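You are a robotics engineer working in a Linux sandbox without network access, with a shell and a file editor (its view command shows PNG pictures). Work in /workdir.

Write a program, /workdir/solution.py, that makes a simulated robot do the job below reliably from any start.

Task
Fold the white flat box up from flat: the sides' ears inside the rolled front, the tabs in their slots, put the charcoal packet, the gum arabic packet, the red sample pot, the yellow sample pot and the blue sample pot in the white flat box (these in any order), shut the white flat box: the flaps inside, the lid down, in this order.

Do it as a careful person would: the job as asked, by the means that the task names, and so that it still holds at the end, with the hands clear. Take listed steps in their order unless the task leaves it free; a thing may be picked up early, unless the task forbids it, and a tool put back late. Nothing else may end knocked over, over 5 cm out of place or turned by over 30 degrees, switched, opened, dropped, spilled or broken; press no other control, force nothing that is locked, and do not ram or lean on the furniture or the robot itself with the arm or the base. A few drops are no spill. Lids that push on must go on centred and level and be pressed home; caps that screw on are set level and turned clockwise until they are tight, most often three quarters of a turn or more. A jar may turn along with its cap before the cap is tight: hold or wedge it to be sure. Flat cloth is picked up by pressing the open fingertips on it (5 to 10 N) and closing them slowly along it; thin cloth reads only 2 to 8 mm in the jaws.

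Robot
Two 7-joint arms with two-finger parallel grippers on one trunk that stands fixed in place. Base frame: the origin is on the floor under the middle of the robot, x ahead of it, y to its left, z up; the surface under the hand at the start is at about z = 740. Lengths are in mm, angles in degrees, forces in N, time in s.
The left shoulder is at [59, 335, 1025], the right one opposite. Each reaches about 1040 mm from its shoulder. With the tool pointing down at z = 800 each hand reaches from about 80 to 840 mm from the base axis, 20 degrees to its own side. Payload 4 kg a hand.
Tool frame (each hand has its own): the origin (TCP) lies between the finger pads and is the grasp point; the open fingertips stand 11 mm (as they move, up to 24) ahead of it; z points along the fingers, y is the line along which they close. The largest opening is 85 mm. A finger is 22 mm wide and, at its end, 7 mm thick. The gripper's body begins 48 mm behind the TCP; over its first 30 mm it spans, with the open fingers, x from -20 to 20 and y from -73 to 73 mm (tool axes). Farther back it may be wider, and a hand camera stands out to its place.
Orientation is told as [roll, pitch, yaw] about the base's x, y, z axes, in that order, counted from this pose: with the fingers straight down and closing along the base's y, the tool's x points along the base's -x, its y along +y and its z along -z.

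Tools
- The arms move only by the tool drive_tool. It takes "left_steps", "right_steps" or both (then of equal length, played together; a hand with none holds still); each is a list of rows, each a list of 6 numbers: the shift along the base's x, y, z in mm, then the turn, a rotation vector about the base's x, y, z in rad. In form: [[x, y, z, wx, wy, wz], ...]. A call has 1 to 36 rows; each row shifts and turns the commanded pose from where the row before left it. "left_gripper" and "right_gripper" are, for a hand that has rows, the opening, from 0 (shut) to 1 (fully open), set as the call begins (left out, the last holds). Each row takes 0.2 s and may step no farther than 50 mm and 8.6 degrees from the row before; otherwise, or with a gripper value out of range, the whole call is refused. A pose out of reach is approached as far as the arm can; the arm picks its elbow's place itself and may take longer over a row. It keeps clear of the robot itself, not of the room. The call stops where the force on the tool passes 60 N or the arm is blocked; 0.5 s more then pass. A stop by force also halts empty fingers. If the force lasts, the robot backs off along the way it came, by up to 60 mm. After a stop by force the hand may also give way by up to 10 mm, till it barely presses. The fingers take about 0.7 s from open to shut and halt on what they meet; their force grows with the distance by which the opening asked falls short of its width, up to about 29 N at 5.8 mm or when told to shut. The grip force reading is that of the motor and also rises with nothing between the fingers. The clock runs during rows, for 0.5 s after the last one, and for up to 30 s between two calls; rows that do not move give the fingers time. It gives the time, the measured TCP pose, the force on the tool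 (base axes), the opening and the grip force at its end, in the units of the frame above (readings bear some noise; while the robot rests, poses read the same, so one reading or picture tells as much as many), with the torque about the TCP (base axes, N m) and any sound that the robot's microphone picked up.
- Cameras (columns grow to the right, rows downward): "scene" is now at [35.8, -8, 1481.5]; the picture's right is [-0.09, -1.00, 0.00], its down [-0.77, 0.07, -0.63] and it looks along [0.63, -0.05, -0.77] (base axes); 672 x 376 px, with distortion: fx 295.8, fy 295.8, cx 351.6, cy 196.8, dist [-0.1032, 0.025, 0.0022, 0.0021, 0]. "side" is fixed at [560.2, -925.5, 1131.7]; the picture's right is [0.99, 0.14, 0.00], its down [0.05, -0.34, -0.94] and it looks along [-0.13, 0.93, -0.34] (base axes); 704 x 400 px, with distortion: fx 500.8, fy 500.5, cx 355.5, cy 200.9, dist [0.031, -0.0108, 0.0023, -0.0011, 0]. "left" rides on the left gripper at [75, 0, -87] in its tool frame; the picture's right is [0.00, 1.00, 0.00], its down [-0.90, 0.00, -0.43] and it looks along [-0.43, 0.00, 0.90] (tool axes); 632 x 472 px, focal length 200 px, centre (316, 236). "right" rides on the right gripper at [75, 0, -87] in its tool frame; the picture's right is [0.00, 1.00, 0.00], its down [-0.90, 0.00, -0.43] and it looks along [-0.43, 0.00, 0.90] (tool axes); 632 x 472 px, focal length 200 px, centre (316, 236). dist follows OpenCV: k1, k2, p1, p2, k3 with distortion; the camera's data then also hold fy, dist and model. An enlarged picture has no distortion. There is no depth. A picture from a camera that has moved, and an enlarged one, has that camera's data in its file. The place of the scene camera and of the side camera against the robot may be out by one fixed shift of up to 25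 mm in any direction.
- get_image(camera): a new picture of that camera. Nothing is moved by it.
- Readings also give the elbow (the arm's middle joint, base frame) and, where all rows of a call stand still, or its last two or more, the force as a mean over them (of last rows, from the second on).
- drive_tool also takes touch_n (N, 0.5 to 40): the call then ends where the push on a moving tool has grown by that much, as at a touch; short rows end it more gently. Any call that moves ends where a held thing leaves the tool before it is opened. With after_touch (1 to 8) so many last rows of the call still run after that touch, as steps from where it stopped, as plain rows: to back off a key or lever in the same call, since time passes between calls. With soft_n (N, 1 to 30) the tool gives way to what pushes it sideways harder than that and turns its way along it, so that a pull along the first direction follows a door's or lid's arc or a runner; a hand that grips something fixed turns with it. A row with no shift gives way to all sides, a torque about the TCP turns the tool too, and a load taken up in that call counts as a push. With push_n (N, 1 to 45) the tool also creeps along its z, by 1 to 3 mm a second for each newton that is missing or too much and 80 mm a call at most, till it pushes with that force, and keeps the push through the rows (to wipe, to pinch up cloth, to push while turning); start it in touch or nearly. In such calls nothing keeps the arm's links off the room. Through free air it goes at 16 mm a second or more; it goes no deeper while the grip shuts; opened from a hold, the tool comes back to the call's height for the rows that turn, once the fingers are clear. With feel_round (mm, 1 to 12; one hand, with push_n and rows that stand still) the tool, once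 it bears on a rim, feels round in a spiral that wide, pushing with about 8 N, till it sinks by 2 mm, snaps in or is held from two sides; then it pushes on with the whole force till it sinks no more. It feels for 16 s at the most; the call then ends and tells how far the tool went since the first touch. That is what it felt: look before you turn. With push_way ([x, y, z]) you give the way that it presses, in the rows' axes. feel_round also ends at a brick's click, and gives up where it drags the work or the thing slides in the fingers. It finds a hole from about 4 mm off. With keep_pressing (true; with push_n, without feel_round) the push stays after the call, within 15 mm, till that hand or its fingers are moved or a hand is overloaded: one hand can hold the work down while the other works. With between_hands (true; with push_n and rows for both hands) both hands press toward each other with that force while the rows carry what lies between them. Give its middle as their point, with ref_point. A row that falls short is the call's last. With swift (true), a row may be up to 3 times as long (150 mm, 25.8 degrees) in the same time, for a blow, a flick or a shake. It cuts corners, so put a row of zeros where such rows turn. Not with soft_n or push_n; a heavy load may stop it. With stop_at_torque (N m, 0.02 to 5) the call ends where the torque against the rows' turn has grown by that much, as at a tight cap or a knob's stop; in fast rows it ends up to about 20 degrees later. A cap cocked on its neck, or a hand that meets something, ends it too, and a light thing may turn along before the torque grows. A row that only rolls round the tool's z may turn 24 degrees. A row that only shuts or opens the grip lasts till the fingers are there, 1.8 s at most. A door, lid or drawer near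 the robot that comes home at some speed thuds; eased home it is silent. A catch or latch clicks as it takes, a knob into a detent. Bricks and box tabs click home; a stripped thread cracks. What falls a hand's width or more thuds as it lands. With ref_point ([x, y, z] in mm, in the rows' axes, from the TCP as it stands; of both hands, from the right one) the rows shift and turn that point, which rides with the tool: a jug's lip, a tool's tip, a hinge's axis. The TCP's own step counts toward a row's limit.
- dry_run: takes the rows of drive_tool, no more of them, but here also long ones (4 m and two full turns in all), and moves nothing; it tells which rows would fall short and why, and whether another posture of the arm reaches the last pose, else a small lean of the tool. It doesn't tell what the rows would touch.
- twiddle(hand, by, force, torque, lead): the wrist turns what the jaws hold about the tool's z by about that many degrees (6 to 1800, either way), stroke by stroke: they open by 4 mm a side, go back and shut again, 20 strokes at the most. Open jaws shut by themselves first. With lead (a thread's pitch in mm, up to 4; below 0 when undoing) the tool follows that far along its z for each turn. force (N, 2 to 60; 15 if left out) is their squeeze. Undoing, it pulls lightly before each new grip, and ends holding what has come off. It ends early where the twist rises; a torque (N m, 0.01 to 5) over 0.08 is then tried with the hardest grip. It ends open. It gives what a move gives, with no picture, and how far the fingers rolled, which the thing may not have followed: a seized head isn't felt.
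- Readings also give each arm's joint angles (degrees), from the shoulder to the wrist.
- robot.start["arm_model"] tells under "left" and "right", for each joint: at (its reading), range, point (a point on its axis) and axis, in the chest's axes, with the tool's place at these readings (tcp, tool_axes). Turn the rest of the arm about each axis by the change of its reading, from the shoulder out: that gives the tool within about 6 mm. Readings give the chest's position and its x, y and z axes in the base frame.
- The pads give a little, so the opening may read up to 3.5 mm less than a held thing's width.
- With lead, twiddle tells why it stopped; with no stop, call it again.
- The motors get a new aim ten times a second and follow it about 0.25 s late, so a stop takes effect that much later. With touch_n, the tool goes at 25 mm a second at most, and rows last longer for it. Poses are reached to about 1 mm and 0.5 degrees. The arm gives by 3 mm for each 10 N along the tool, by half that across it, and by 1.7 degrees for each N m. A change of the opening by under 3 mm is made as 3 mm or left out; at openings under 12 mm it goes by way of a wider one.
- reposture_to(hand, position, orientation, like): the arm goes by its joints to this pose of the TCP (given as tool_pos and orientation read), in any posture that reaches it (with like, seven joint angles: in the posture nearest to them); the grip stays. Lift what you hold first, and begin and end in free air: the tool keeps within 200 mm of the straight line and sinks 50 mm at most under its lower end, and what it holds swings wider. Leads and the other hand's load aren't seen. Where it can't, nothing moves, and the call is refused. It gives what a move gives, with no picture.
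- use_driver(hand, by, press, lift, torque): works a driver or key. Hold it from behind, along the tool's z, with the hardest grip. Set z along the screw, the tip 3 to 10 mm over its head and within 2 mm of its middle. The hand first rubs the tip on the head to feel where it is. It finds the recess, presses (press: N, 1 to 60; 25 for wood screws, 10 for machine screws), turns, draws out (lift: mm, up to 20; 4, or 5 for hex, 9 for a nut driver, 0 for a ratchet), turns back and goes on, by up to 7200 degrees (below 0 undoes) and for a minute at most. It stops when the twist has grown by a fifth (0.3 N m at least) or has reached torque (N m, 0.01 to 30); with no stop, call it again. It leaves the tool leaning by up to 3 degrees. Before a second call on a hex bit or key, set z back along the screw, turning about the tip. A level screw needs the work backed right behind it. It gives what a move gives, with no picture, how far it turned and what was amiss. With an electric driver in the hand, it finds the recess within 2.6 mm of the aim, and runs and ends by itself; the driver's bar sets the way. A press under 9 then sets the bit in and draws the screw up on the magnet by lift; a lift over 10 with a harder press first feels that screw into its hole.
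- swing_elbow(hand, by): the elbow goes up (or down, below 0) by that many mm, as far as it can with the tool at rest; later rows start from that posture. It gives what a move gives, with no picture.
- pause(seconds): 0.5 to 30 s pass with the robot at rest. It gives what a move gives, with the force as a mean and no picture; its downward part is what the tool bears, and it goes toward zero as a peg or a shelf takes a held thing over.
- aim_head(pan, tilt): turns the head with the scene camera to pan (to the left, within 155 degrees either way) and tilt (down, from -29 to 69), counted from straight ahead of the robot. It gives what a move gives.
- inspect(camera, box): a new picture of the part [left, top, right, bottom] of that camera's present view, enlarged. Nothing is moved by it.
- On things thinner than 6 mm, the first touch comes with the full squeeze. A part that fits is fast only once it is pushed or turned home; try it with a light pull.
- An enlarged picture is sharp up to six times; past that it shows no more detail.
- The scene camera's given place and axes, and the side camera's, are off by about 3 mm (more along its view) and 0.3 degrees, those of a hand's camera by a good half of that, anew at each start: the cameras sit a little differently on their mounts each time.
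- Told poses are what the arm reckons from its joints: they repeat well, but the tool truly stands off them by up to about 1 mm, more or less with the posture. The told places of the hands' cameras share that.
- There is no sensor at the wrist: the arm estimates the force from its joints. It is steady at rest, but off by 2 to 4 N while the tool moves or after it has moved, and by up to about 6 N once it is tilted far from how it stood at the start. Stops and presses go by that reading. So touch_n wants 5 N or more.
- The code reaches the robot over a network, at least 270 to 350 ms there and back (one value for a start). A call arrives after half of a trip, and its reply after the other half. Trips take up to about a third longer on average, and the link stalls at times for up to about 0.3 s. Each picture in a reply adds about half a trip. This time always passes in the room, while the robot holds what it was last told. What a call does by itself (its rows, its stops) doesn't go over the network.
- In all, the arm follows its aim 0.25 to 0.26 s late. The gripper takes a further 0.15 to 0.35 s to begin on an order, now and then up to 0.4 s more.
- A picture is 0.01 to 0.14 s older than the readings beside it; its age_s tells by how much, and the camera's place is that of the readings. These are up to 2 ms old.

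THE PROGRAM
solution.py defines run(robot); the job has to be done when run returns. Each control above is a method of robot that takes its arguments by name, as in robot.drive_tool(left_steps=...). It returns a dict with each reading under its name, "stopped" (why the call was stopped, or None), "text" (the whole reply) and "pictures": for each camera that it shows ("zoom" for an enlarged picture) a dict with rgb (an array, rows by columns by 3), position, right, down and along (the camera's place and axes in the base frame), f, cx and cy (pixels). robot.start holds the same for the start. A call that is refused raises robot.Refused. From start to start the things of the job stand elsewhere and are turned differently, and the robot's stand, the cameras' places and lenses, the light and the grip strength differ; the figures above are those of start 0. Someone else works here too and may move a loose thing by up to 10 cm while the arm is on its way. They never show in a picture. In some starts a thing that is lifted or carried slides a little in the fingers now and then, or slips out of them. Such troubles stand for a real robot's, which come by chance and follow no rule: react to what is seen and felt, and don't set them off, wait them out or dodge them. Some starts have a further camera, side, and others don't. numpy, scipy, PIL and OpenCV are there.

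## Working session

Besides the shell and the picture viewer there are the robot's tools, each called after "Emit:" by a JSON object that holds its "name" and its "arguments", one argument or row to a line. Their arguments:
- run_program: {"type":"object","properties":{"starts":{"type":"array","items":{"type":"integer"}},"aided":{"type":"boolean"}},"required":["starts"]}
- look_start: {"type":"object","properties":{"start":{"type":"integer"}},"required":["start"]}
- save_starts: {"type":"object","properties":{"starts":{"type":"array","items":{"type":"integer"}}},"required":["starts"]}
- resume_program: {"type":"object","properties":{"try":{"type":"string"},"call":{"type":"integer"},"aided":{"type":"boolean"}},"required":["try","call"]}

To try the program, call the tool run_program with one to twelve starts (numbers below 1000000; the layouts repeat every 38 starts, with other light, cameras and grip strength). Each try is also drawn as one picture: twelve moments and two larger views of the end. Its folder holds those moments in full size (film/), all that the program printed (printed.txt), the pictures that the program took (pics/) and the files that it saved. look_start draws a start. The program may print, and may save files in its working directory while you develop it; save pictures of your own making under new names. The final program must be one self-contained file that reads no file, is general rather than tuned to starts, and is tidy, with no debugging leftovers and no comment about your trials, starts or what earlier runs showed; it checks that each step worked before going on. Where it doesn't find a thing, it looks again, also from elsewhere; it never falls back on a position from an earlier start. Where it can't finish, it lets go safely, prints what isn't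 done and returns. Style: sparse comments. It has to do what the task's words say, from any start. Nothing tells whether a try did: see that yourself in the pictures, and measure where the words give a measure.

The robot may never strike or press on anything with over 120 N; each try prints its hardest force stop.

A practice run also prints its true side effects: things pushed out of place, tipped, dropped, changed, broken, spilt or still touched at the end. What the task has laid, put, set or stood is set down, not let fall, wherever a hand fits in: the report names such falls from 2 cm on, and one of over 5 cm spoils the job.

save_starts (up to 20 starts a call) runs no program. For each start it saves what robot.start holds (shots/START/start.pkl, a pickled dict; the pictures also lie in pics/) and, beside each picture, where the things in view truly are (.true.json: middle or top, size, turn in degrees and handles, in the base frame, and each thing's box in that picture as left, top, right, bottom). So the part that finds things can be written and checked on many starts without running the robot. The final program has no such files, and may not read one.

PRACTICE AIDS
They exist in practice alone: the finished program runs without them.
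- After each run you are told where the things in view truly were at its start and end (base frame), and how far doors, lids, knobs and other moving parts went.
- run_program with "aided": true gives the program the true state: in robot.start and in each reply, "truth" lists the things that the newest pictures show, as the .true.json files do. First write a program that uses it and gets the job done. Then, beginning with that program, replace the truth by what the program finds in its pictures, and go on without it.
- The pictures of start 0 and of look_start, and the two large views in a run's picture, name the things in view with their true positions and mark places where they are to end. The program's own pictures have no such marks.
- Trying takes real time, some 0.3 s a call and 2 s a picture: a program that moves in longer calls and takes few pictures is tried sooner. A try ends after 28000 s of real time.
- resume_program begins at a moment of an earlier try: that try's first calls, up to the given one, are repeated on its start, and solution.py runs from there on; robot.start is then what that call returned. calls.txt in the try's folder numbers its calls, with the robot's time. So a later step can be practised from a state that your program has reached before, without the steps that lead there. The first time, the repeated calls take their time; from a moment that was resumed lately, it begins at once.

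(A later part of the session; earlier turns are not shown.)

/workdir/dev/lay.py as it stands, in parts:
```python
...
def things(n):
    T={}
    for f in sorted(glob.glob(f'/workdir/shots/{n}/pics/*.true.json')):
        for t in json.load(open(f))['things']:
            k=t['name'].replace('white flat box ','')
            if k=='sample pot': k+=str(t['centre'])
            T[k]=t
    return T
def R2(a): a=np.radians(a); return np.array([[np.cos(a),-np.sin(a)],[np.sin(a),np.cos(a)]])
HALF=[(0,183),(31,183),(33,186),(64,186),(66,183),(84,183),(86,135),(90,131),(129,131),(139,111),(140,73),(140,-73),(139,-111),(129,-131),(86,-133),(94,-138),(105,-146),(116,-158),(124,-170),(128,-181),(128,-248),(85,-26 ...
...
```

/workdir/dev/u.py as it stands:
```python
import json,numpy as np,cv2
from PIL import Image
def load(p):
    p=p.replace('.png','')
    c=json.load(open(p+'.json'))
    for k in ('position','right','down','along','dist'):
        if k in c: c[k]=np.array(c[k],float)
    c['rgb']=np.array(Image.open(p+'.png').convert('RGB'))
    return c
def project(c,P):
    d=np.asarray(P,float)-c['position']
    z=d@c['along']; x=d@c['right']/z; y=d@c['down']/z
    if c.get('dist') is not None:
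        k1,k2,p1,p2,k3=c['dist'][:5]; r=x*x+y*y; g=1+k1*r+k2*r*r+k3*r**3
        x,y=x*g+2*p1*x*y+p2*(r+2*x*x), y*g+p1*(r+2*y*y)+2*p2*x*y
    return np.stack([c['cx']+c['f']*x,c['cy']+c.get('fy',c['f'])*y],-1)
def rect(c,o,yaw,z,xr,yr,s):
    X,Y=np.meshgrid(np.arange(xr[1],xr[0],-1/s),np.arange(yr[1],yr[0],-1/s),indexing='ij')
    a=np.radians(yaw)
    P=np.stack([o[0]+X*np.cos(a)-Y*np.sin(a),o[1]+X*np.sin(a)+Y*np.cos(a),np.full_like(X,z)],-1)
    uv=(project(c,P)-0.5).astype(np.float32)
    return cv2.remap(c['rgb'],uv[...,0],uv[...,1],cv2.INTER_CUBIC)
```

View /workdir/t.png

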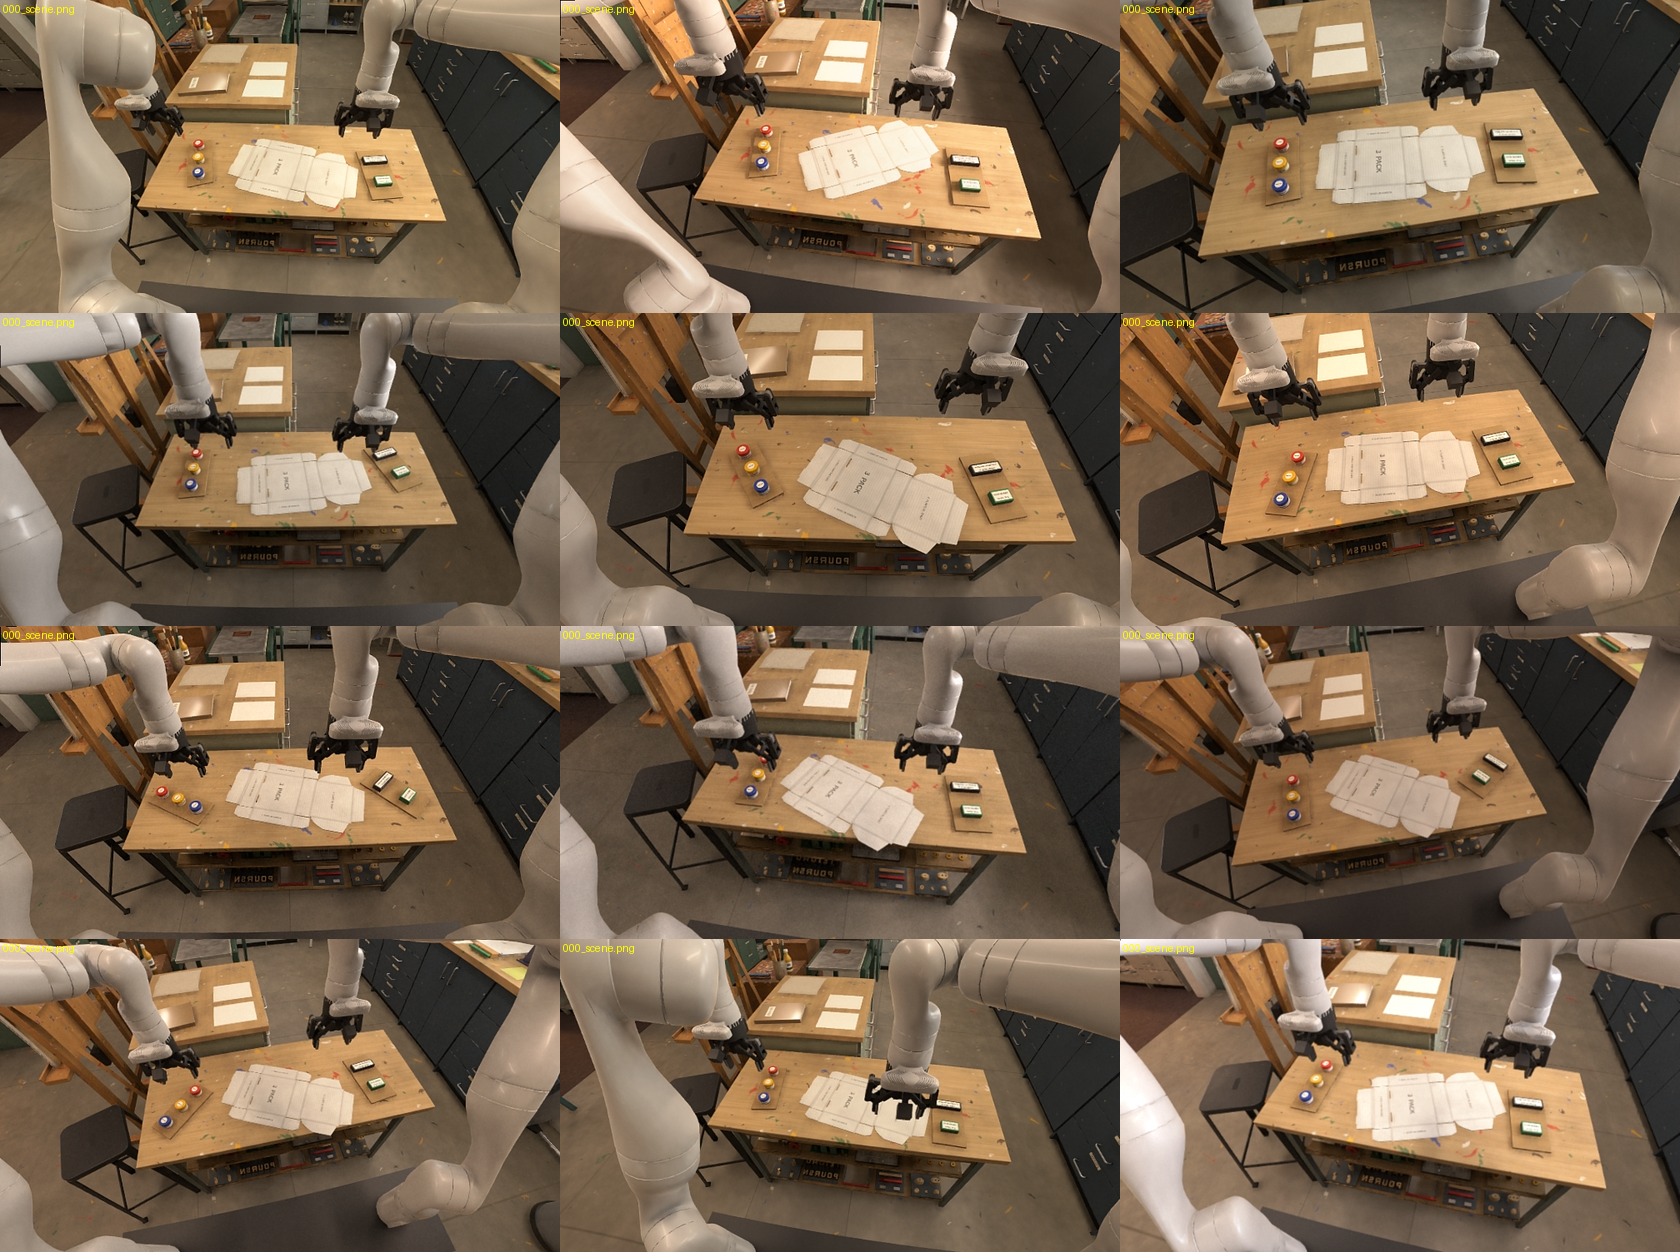

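```bash
cd /workdir; python3 - <<'E'
s=open('dev/lay.py').read()
s=s.replace("    return T\n","""    P=[t for k,t in T.items() if k.startswith('sample')]
    if 'jar board' not in T: T['jar board']=dict(centre=np.mean([t['centre'] for t in P],0).tolist(),size=[100,240,8],yaw=P[0]['yaw'])
    if 'goods board' not in T: T['goods board']=dict(centre=np.mean([T[k]['centre'] for k in ('charcoal packet','gum arabic packet')],0).tolist(),size=[120,240,8],yaw=T['charcoal packet']['yaw'])
    return T
""",1)
open('dev/lay.py','w').write(s)
E
python3 dev/lay.py
```

```text
 0 box 619   -5  -1 jar (  25  296  -81) goods ( -26 -391  -87) gaps  45  12 reach 778 726 (-80, 20, 0)
 1 box 621   90 -12 jar ( -58  322  -60) goods (  71 -391  -70) gaps  57  14 reach 757 737 (-60, 10, 0)
 2 box 531  -18  -3 jar ( -39  324   66) goods ( -34 -394  -82) gaps  44   6 reach 707 634 (0, 0, 5)
 3 box 593   87  26 jar ( 140  296   78) goods (-200 -345   65) gaps  72  25 reach 676 807 (-30, -10, -30)
 4 box 617   33  -2 jar ( -12  328  -83) goods ( -26 -434  -51) gaps  84   3 reach 762 735 (-60, 20, 0)
 5 box 583   -3  -5 jar (  -5  292  -80) goods (   9 -407   86) gaps  44  28 reach 750 683 (-50, 20, 0)
 6 box 597   -2   4 jar (  45  302   79) goods (  17 -450  -54) gaps  59  20 reach 748 717 (-40, 30, 0)
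 7 box 601   23   6 jar (  82  353  -90) goods (  31 -429  -75) gaps 117  42 reach 739 734 (-50, 0, 0)
 8 box 644   93   9 jar (  88  301   85) goods ( -92 -395   74) gaps  67  26 reach 754 809 (-100, 0, -10)
 9 box 634  139  -6 jar ( -67  296  -88) goods ( -18 -387   87) gaps  60  12 reach 751 785 (-90, 10, -5)
10 box 491   -9 -25 jar (-117  323  -31) goods ( 170 -361  -53) gaps  51  39 reach 695 556 (0, 0, 5)
11 box 543   93  -5 jar (  12  291  -84) goods (  56 -383  -79) gaps  47   6 reach 676 686 (0, 0, 5)
12 box 547   -9  -5 jar ( -38  295   79) goods (  10 -407  -81) gaps  37  23 reach 720 648 (-20, 10, 0)
13 box 623   -9  -1 jar ( -36  352   31) goods (  57 -462   40) gaps  41  18 reach 783 728 (-80, 30, 0)
14 box 636   26 -14 jar (-130  343  -12) goods (  96 -424  -31) gaps  39  20 reach 796 721 (-90, 40, 0)
15 box 550  -16   1 jar (   9  311   89) goods (  -6 -385   87) gaps  74   9 reach 717 662 (-20, 10, 0)
16 box 644   84   0 jar (  46  323  -49) goods ( -22 -380  -89) gaps  23   5 reach 769 784 (-90, 10, -5)
17 box 595  141   8 jar (  99  287  -85) goods ( -60 -380   82) gaps  44   5 reach 697 786 (-50, 10, -20)
18 box 546  148 -16 jar ( -39  348  -14) goods ( 190 -415  -58) gaps  35  90 reach 671 699 (0, 0, 0)
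19 box 646  153 -26 jar (-107  258  -65) goods ( 198 -418  -62) gaps  28  93 reach 768 779 (-90, -20, 5)
20 box 600   70  27 jar ( 107  306   58) goods (-235 -308   72) gaps  66  26 reach 685 812 (-80, 10, -15)
21 box 522   98   1 jar (  24  295   86) goods ( -49 -453  -47) gaps  56  15 reach 647 685 (0, 0, 0)
22 box 533   33 -30 jar (-159  267  -52) goods ( 221 -390   67) gaps  63  40 reach 712 618 (-10, 0, 10)
23 box 610   30  21 jar (  92  356   15) goods (-182 -404  -72) gaps  42  16 reach 718 788 (-50, 0, -15)
24 box 591   29   6 jar (  55  313   82) goods ( -56 -382  -88) gaps  74   6 reach 728 727 (-40, 0, 0)
25 box 558  -58 -26 jar (-148  314   73) goods ( 175 -364  -56) gaps  45  41 reach 779 592 (-70, 30, 5)
26 box 659   89  11 jar (  70  317   81) goods ( -98 -374   73) gaps  80   7 reach 766 824 (-110, 10, -15)
27 box 650  121   4 jar ( -26  320   86) goods (  -3 -448   69) gaps  77  42 reach 760 815 (-90, -30, -10)
28 box 657  121 -13 jar ( -57  342  -69) goods (  49 -383  -80) gaps  89   6 reach 783 780 (-100, 10, 0)
29 box 602  -37  29 jar ( 189  265   69) goods (-207 -310   49) gaps  64  28 reach 716 791 (-50, 30, -15)
30 box 666  120  -4 jar ( -56  342  -68) goods ( -15 -381  -90) gaps  87   8 reach 784 810 (-110, 20, -10)
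31 box 594  141  18 jar ( 124  330   70) goods (-104 -377   75) gaps 102  11 reach 681 807 (-60, 0, -25)
32 box 626  -20  19 jar (  84  322   88) goods (-127 -435  -87) gaps  87  57 reach 754 785 (-80, -40, 0)
33 box 613   -9  -8 jar ( -24  318  -79) goods (  34 -459   62) gaps  71  37 reach 783 703 (-80, 30, 0)
34 box 634   31 -25 jar (-126  304  -62) goods (  98 -371  -74) gaps  77   4 reach 800 693 (-90, 40, 5)
35 box 619  -34  33 jar ( 198  313  -80) goods (-216 -378  -90) gaps  60  27 reach 721 820 (-80, 0, -15)
36 box 551   45  -4 jar (  -7  295  -89) goods (  72 -453  -21) gaps  58   9 reach 700 674 (0, 0, 0)
37 box 499  102  -5 jar ( -12  307  -89) goods (  54 -408  -83) gaps  70  32 reach 632 653 (0, 0, 0)
```

```bash
cd /workdir; python3 - <<'E'
import sys; sys.path.insert(0,'dev')
from u import *; from lay import *
from PIL import Image
ims=[]
for n in (30,26,27,28,16,19,8,9,13,14,34,35):
    T=things(n); b=T['white flat box']
    L=[rect(load(f'shots/{n}/pics/000_{c}.png'),(0,0),0,740,(280,980),y,0.5) for c,y in (('left',(0,600)),('right',(-600,0)))]
    im=np.hstack(L).copy()
    for x in range(300,980,100): cv2.line(im,(0,int((980-x)*.5)),(600,int((980-x)*.5)),(0,0,255),1); cv2.putText(im,str(x),(0,int((980-x)*.5)),0,.4,(255,255,0))
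    cv2.putText(im,'%d: %s'%(n,b['centre'][:2]),(200,15),0,.5,(255,255,0))
    ims.append(im)
Image.fromarray(np.vstack([np.hstack(ims[i:i+3]) for i in range(0,12,3)])).save('m0.png')
E
```

```text
(no output)
```

View /workdir/m0.png

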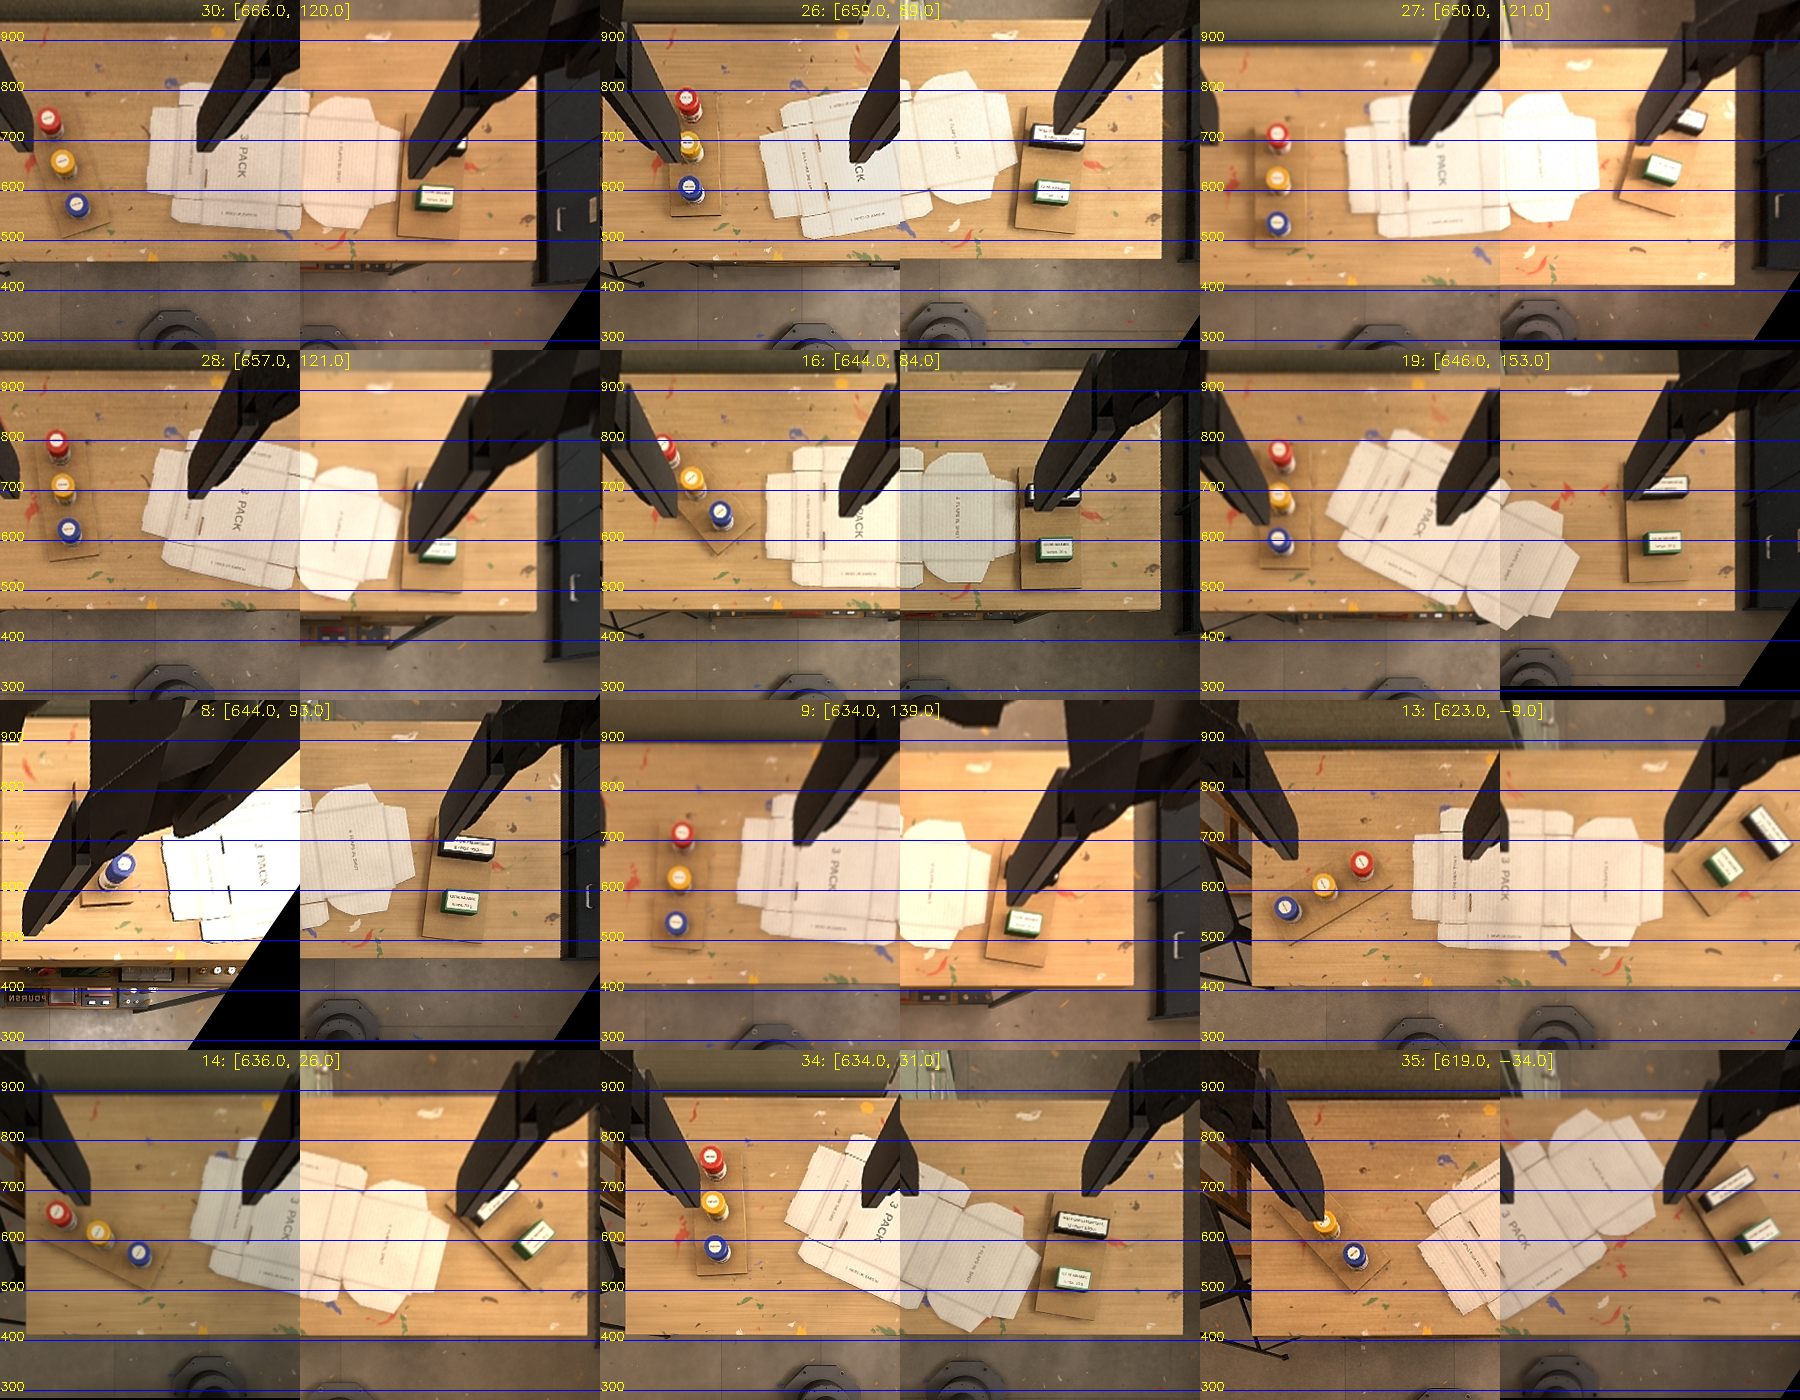

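```bash
cd /workdir; ls; ls dev; ls runs | tail -20; cat dev/lib.py
```

```text
dev
geo.py
m0.png
m1.png
pics
runs
shots
solution.py
start0
t.png
e1.py
e10.py
e11.py
e12.py
e13.py
e14.py
e15.py
e16.py
e17.py
e18.py
e19.py
e2.py
e20.py
e21.py
e22.py
e23.py
e3.py
e4.py
e5.py
e6.py
e7.py
e8.py
e9.py
lay.py
lib.py
mk.sh
mock.py
mont.py
u.py
026_start36
027_start36
028_start36
029_start36
030_start15
030_start36
031_start36
032_start15
032_start36
033_start36
034_start36
035_start36
036_start36
037_start36
038_start36
039_start36
040_start36
041_start36
042_start36
043_start36
import numpy as np, json, re
from scipy.spatial.transform import Rotation as Rot
R0=np.diag([-1.,1,-1])
def rpy(o): return Rot.from_euler('xyz',o,degrees=True).as_matrix()@R0
def to_rpy(R): return Rot.from_matrix(R@R0.T).as_euler('xyz',degrees=True)
def rx(a): return Rot.from_euler('x',a,degrees=True).as_matrix()
def ry(a): return Rot.from_euler('y',a,degrees=True).as_matrix()
def rz(a): return Rot.from_euler('z',a,degrees=True).as_matrix()
def V(*a): return np.array(a,float)
def f0(v): return '('+' '.join('%.0f'%x for x in v)+')'
def f1(v): return np.round(np.array(v,float),1).tolist()
SHORT=lambda k:k.replace('right ','N').replace('left ','F').replace('front ear','fe').replace('back ear','be').replace('lid wing','wing').replace(' wall','').replace('wall ','').replace('lid flap','flap')
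BALLS=np.array([(0,0,8,16),(0,0,-20,22)]+[(0,y,z,20) for y in (-48,-24,0,24,48) for z in (-50,-75)]+[(0,0,z,46) for z in range(-120,-330,-35)]+[(80,0,-98,27),(45,0,-110,20)],float)
def gap(a,b):
    A=a[0]+BALLS[:,:3]@a[1].T; B=b[0]+BALLS[:,:3]@b[1].T
    return (np.linalg.norm(A[:,None]-B,axis=2)-BALLS[:,3]-BALLS[:,3:]).min()
def delta(a,b): return np.r_[b[0]-a[0],Rot.from_matrix(b[1]@a[1].T).as_rotvec()]
class Bot:
    def __init__(s,robot):
        s.r=robot; s.last=robot.start; s.pose={}; s.T={}; s.cams={}; s.calls=0
        if 'left_tool_pos' not in s.last: s.last=robot.pause(seconds=0.5)
        s.take(s.last); s.sync('left'); s.sync('right')
    def take(s,r):
        if 'left_tool_pos' in r: s.last=r
        for t in r.get('truth') or []:
            s.T[t['name'].replace('white flat box ','')]=t
        s.fresh=[t['name'].replace('white flat box ','') for t in r.get('truth') or []]
        return r
    def cam(s,c):
        if c not in s.cams: s.cams[c]={k:np.array(v) for k,v in (s.r.start.get('pictures',{}).get(c) or s.take(s.r.get_image(camera=c))['pictures'][c]).items()}
        return s.cams[c]
    def meas(s,h): return np.array(s.last[h+'_tool_pos'],float),rpy(s.last[h+'_orientation'])
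    def sync(s,h): s.pose[h]=s.meas(h)
    def go(s,left=None,right=None,step=30,turn=8,lg=None,rg=None,wait=0,**kw):
        ways={h:[s.pose[h]]+(w if isinstance(w,list) else [w]) for h,w in (('left',left),('right',right)) if w is not None}
        path={h:[] for h in ways}
        for i in range(1,max(map(len,ways.values()))):
            legs={h:(w[min(i-1,len(w)-1)],w[min(i,len(w)-1)]) for h,w in ways.items()}
            d={h:delta(*l) for h,l in legs.items()}
            n=max(int(np.ceil(max(np.linalg.norm(v[:3])/step,np.degrees(np.linalg.norm(v[3:]))/turn,1)-1e-6)) for v in d.values())
            for h,((p,R),_) in legs.items():
                path[h]+=[(p+d[h][:3]*k/n,Rot.from_rotvec(d[h][3:]*k/n).as_matrix()@R) for k in range(1,n+1)]
        for h in path: path[h]+=path[h][-1:]*wait
        N=len(next(iter(path.values())))
        worst=min(gap(*[path[h][i] if h in path else s.pose[h] for h in ('left','right')]) for i in range(N))
        if worst<5: print('   !! hands within %.0f'%worst)
        if worst<-15: raise SystemExit
        if lg is not None: kw['left_gripper']=lg
        if rg is not None: kw['right_gripper']=rg
        a=0
        while a<N:
            for h in path:
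                P=[s.pose[h]]+path[h][a:a+36]
                kw[h+'_steps']=[np.round(delta(u,v),5).tolist() for u,v in zip(P,P[1:])]
                s.pose[h]=P[-1]
            r=s.take(s.r.drive_tool(**kw)); s.calls+=1
            for l in r['text'].split('\n'):
                if any(k in l for k in ('reach','clear','sound','hear','click')): print('   !',l[:170])
            for h in path:
                if r['stopped'] or 'push_n' in kw or np.linalg.norm(s.meas(h)[0]-s.pose[h][0])>14: s.sync(h)
            if not r['stopped']: a+=36
            elif 'left the tool' in r['stopped']: a+=int(re.search(r'row (\d+)',r['stopped']).group(1))-1; print('   (left tool)')
            else: print('   stopped:',r['stopped'][:90]); raise SystemExit
        return r
    def box(s):
        b=s.T['white flat box']; return V(b['centre'][0],b['centre'][1],740),b['yaw']-180
    def say(s,tag,hs=('left','right')):
        L=s.last
        print(tag,'t',L['clock'],*[f"{h[0]}: e{f0(s.meas(h)[0]-s.pose[h][0])} F{f0(L[h+'_contact_force'])} w{L[h+'_grip_width']}" for h in hs],end=' | '); s.angles()
    def angles(s,tag='',look=None):
        if look: s.take(s.r.get_image(camera=look))
        b=s.T['white flat box']
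        print(tag,f0(b['centre']),'%.0f'%(b['yaw']%360-180),b['tilt'],' '.join('%s=%.0f'%(SHORT(k),t['now']) for k,t in s.T.items() if 'now' in t and k in s.fresh and abs(t['now'])>0.9))
def tip(p,R,ahead=23.8,off=(0,0)):
    return np.array(p,float)-R@V(off[0],off[1],ahead),R
sind=lambda a:np.sin(np.radians(a))
cosd=lambda a:np.cos(np.radians(a))
class Frame:
    def __init__(s,o,yaw): s.o=np.array(o,float); s.yaw=yaw; s.B=rz(yaw)
    def p(s,x,y,z): return s.o+s.B@V(x,y,z)
    def at(s,x,y,z,M=np.eye(3),w=0,side=0):
        R=s.B@M@R0
        return s.p(x,y,z)-R@V(0,side*w/2,ahead(w)),R
    def of(s,pose,w=0,side=0):
        p,R=pose
        return s.B.T@(p+R@V(0,side*w/2,ahead(w))-s.o)
def ahead(w): return np.sqrt(57.15**2-(w/2-5.6)**2)-33.2
def zoom(b,cam,P,half):
    c=b.cam(cam); d=np.array(P)-c['position']; z=d@c['along']
    u=c['cx']+c['f']*(d@c['right'])/z; v=c['cy']+c['f']*(d@c['down'])/z; h=c['f']*half/z
    H,Wd=c['rgb'].shape[:2]
    return b.take(b.r.inspect(camera=cam,box=[int(max(0,u-h)),int(max(0,v-h*H/Wd)),int(min(Wd,u+h)),int(min(H,v+h*H/Wd))]))


UP=V(0,0,1)
def spin(b,h,deg):
    p,R=b.pose[h]; n=int(np.ceil(abs(deg)/22)); ax=-R[:,2]
    w=ax*np.radians(deg)/n
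    b.take(b.r.drive_tool(**{h+'_steps':[[0,0,0,*w]]*n}))
    b.pose[h]=(p,Rot.from_rotvec(w*n).as_matrix()@R)

SH={'left':V(59,335,740),'right':V(59,-335,740)}
def hold(b,h,F,x,y,M,n=36):
    z=3+10*abs((M@V(1,0,0))[2])
    b.go(**{h:[F.at(x,y,85,M),F.at(x,y,z+4,M)],h[0]+'g':0}); b.sync(h)
    out=F.p(x,y,0)-SH[h]; out/=np.linalg.norm(out)
    p,R=F.at(x,y,z-n*.42,M)
    b.go(**{h:(p-out*n*.2,R)},step=6)
    brace(b,h,V(0,0,0),n)
def brace(b,h,d,n=36):
    p,R=b.pose[h]
    b.go(**{h:(p+d,R)},wait=2,push_n=n,push_way=[0,0,-1],keep_pressing=True)
def unhold(b,h,up=90):
    p,R=b.pose[h]; b.go(**{h:[(p+UP*25,R),(p+UP*(up+15),R)]}); b.sync(h)
def lean(n,deg): return Rot.from_rotvec(np.cross(UP,n)*np.radians(deg)).as_matrix()
def rest(b):
    b.take(b.r.get_image(camera='scene')); b.angles('state')
    print('  j',f0(b.last['left_joint angles']),f0(b.last['right_joint angles']),'elb',f0(b.last['left_elbow']),f0(b.last['right_elbow']))
def loaded(h,pose,f):
    p,R=pose; out=(p-SH[h])*V(1,1,0); out/=np.linalg.norm(out)
    return p-UP*f*.5-out*f*.2,R
def pry(b,h,F,H,n,L,yaw,force=14,w=60,top=.64,lam=5.5):
    H=V(*H,0); n=V(*n,0); M=lean(n,lam)@rz(yaw)
    side=np.sign((M@R0)[:,1]@n)
    at=lambda r,z:F.at(*(H+n*r+UP*z),M,w,side)
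    way=(-F.B@n).tolist()
    b.go(**{h:at(L+10,85),h[0]+'g':w/85})
    for attempt in range(3):
        b.go(**{h:at(L+9,8)}); b.sync(h)
        b.go(**{h:at(L+6,-1.5)},step=5)
        b.go(**{h:at(L-7,-1.5)},step=4.5,wait=2,push_n=force,push_way=way)
        p,R=b.pose[h]
        off=(F.of(b.pose[h],w,side)-H)@n-L
        b.go(**{h:[(p+F.B@(-n*(L-np.sqrt(L*L-k*k))+UP*(k+2)),R) for k in np.arange(0,L*top,2.2)]},push_n=force,push_way=way)
        f=np.array(b.last[h+'_contact_force'])@F.B@n
        q=F.of(b.pose[h],w,side)-H
        b.say('pry off %.1f f %.0f rad %.1f'%(off,f,np.hypot(q@n-off,q[2])-L),[h])
        p,R=b.pose[h]
        b.go(**{h:at(L+10,q[2])},step=12); b.sync(h)
        if f>5: return off
        force+=2
    raise SystemExit
def fold(b,h,F,H,n,L,yaw,to=138,force=14,r=38,w=85,top=.64,press=0,skip=False):
    off=0 if skip else pry(b,h,F,H,n,L,yaw,force,w,top)
    n=V(*n,0); H=V(*H,0)+n*off; M=lean(n,5.5)@rz(yaw)
    side=np.sign((M@R0)[:,1]@n)
    at=lambda r,z,w=w:F.at(*(H+n*r+UP*z),M,w,side)
    way=[at(L+8,2),at(L-5,2)]+[at(L*cosd(a)-7,L*sind(a)-5) for a in (15,25,35,45)]
    way+=[at(L*cosd(60)-5,L*sind(60)-10),at(L*cosd(75)-3,r)]
    arc=lambda a:at(r*cosd(a)+1.4*sind(a)-3*sind(a),1.4+r*sind(a)-1.4*cosd(a)+2.5*cosd(a))
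    way+=[arc(a) for a in np.linspace(90,to,int((to-90)/15)+2)]
    if press: way+=[loaded(h,arc(a),f) for a,f in ((145,15),(155,20),(161,press))]
    b.go(**{h:way},step=10,wait=2)
    b.say('fold',[h])
    b.go(**{h:[arc(a) for a in np.arange(to+(15 if press else -20),85,-25)]+[at(6 if press else 24,r+8),at(8 if press else 30,L+35)]},step=20)
def ear(b,h,F,sx,sy,M,to=150,z=27,hinge=100,start=140):
    A=(M@R0)[:2,:2]*V(11,np.interp(0,[0,1],[14,14]))
    def at(a,gap=0,z=z):
        d=V(-sx*sind(a),sy*cosd(a)); n=V(sx*cosd(a),sy*sind(a))
        q=V(sx*np.interp(a,[45,100],[89,hinge]),sy*73.2)+38*d+(np.abs(n@A).sum()+1.4+gap)*n
        return F.at(*q,z,M)
    b.go(**{h:[F.at(sx*start,sy*111,90,M),F.at(sx*start,sy*111,z,M)],h[0]+'g':0})
    b.go(**{h:[at(a) for a in list(range(0,91,15))+list(np.linspace(90,to,int((to-90)/15)+2)[1:])]},step=20); b.say('ear',[h])
    back=.56*to-20; b.go(**{h:[at(a,2) for a in np.arange(to-25,back+5,-25)]+[at(back,6),at(back,6,85)]},step=25)

HR=rx(30)@rz(-90)
def stage2(b,F):
    M=rz(180); r=40
    arc=lambda a,d=0:F.at(0,128.5+r*cosd(a)+(8+d)*sind(a),2.5+r*sind(a)-1.4*cosd(a),M)
    b.go(left=[F.at(0,190,90,M),F.at(0,200,26,M)],lg=0)
    b.go(left=[F.at(0,165,28,M)]+[arc(a) for a in (80,100,120,140,155,168)],step=14,wait=1); b.say('st2',['left'])
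    b.go(left=[arc(140,3),arc(110,3),arc(75,5),F.at(0,160,80,M)],step=20); b.angles('released')
def tuck(b,h,F,sx,sy,M,wend=20,z=22):
    side=-np.sign((M@R0)[0,1]*sx)
    at=lambda x,y,z=z,w=34:F.at(sx*x,sy*y,z,M,w,side)
    def arc(a,z=z):
        d=V(-sind(a),cosd(a)); n=V(cosd(a),sind(a))
        c=V(89,73.2)+36*d+(8*abs(n[0])+11*abs(n[1])+1.4)*n
        return at(c[0]+8,c[1],z)
    b.go(**{h:[arc(-70,85),arc(-70)],h[0]+'g':34/85})
    b.go(**{h:[arc(a) for a in range(-50,71,20)]+[at(68,40)]},step=16); b.say('ear',[h])
    b.go(**{h:at(91-wend,40,z,wend),h[0]+'g':wend/85},wait=2); b.say('pinch',[h])
    b.go(**{h:[at(90-wend,60,z,wend),at(89-wend,100,z,wend),at(89-wend,100,85,wend)]},step=20)
def first(b,press=27):
    F=Frame(*b.box()); M=rz(-90)
    b.go(left=F.at(-100,150,150,rz(100)),right=F.at(0,-48,120,HR),lg=1,rg=0)
    spin(b,'left',170)
    hold(b,'right',F,0,-48,HR)
    brace(b,'right',F.B@V(-5,0,0))
    fold(b,'left',F,(-89,28),(-1,0),51.3,-90,w=60,to=132,press=press)
    F=Frame(*b.box())
    brace(b,'right',F.B@V(10,0,0))
    fold(b,'left',F,(89,28),(1,0),51.3,-90,w=60,to=132,press=press)
    brace(b,'right',F.B@V(-5,0,0))
    F=Frame(*b.box())
    tuck(b,'left',F,1,1,M)
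    tuck(b,'left',F,-1,1,M)
    unhold(b,'right',80)
def second(b):
    F=Frame(*b.box()); b.angles('first')
    b.go(left=F.at(70,220,100,rz(180)),lg=48/85)
    hold(b,'right',F,-12,100,HR)
    n=V(0,1,0)
    fold(b,'left',F,(70,129),(0,1),54,180,to=90,w=48,force=12,top=.72)
    unhold(b,'right',80)
    F=Frame(*b.box())
    hold(b,'right',F,0,-36,HR)
    arc=lambda a,l,r=40,d=0:F.at(0,128.5+r*cosd(a)+(8+d)*sind(a),2.5+r*sind(a)-1.4*cosd(a),lean(n,l)@rz(180))
    b.go(left=[F.at(0,205,50,lean(n,20)@rz(180)),F.at(0,190,24,lean(n,20)@rz(180))])
    b.go(left=[F.at(0,165,28,lean(n,20)@rz(180))]+[arc(a,l) for a,l in ((80,20),(100,20),(120,16),(140,12),(155,10),(168,10))],step=14,wait=1); b.say('st2',['left'])
    b.go(left=[arc(140,10,d=3),arc(110,10,d=3),arc(75,10,d=5),F.at(0,160,80,lean(n,10)@rz(180))],step=20); b.angles('released')
def third(b):
    F=Frame(*b.box())
    h='left'; L=52.5; n=V(0,1,0)
    def at(y,z,lam,w=85,side=-1): return F.at(0,y,z,lean(n,lam)@rz(180),w,side)
    b.go(left=at(136,75,4,50,0),lg=50/85,wait=1)
    b.go(left=at(131.5,30,4,50,0))
    b.go(left=at(131.5,27,4,0,0),lg=0,wait=3); b.say('pinch',[h])
    way=[]
    for a in (10,20,30,42):
        lam=4-a*.45; c=V(76.5+L*cosd(a),L*sind(a))
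        way.append(at(c[0]+2.5+27*sind(lam),c[1]+27*cosd(lam),lam,0,0))
    b.go(left=way,step=8); b.say('lifted',[h])
    b.go(left=[b.pose[h],at(128,52,8,85,0)],lg=1,step=8); b.angles('rest')
    b.go(left=[at(148,25,25),at(140,6,25),at(124,6,25)]+[at(76.5+L*cosd(a)-8,L*sind(a)-6,l) for a,l in ((20,25),(33,30),(45,38))],step=12); b.say('45',[h])
    arc=lambda a,r,l,w=85:at(76.5+r*cosd(a)-1*sind(a),1.4+r*sind(a)-1.4*cosd(a),l,w)
    b.go(left=[arc(60,43,45),arc(76,41,52),arc(88,38,52)],step=10); b.say('88',[h])
    zoom(b,'side',F.p(0,80,30),130)
    for f,r,l,w in ((88,38,48,42),(88,38,25,38),(88,34,8,32),(89,28,0,26),(90,24,0,17)):
        b.go(left=arc(f,r,l,w),lg=w/85,step=6,turn=4,wait=1); b.say('w%d l%d'%(w,l),[h])
        if l in (8,): zoom(b,'side',F.p(0,80,30),130)
        if np.linalg.norm(b.last['left_contact_force'])>35: return
    r=b.go(left=arc(91,24,0,10),lg=0,wait=4); b.say('shut',[h])
    zoom(b,'side',F.p(0,80,30),130)
    b.go(left=b.pose[h],lg=.4,wait=3)
    b.go(left=at(73,90,0,34,0)); rest(b)

HL=rx(-30)@rz(180)
def fourth(b):
    F=Frame(*b.box())
    unhold(b,'right',80)
    b.go(left=F.at(0,73,75,rz(180),34),right=F.at(0,-200,130,rz(-100)),lg=.4,rg=.4)
    b.go(left=F.at(0,73,22,rz(180),34)); b.go(left=F.at(0,73,22,rz(180),10),lg=0,wait=2)
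    spin(b,'right',-170)
    F=Frame(*b.box()); M=rz(90)
    tuck(b,'right',F,1,-1,M)
    tuck(b,'right',F,-1,-1,M)
    b.angles('back ears')
    b.go(left=b.pose['left'],lg=.4,wait=2)
    b.go(left=F.at(0,73,110,rz(180),34))
def fifth(b,press=27):
    F=Frame(*b.box())
    b.go(left=F.at(0,-100,130,HL),right=F.at(130,-230,110,rz(90)),lg=0,rg=60/85)
    hold(b,'left',F,0,-170,HL)
    brace(b,'left',F.B@V(5,0,0))
    fold(b,'right',F,(84.5,-225),(1,0),43.5,90,w=60,to=132,r=32,press=press)
    F=Frame(*b.box())
    brace(b,'left',F.B@V(-10,0,0))
    fold(b,'right',F,(-84.5,-225),(-1,0),43.5,90,w=60,to=132,r=32,press=press)
    unhold(b,'left',60)
    F=Frame(*b.box())
    b.go(right=F.at(25,-330,110,rz(180)))
    hold(b,'left',F,-40,-195,HL)
    brace(b,'left',F.B@V(0,-5,0))
    fold(b,'right',F,(25,-270.6),(0,-1),42.4,180,w=60,to=132,r=32,press=press)
    unhold(b,'left',80); b.angles('wings')
```

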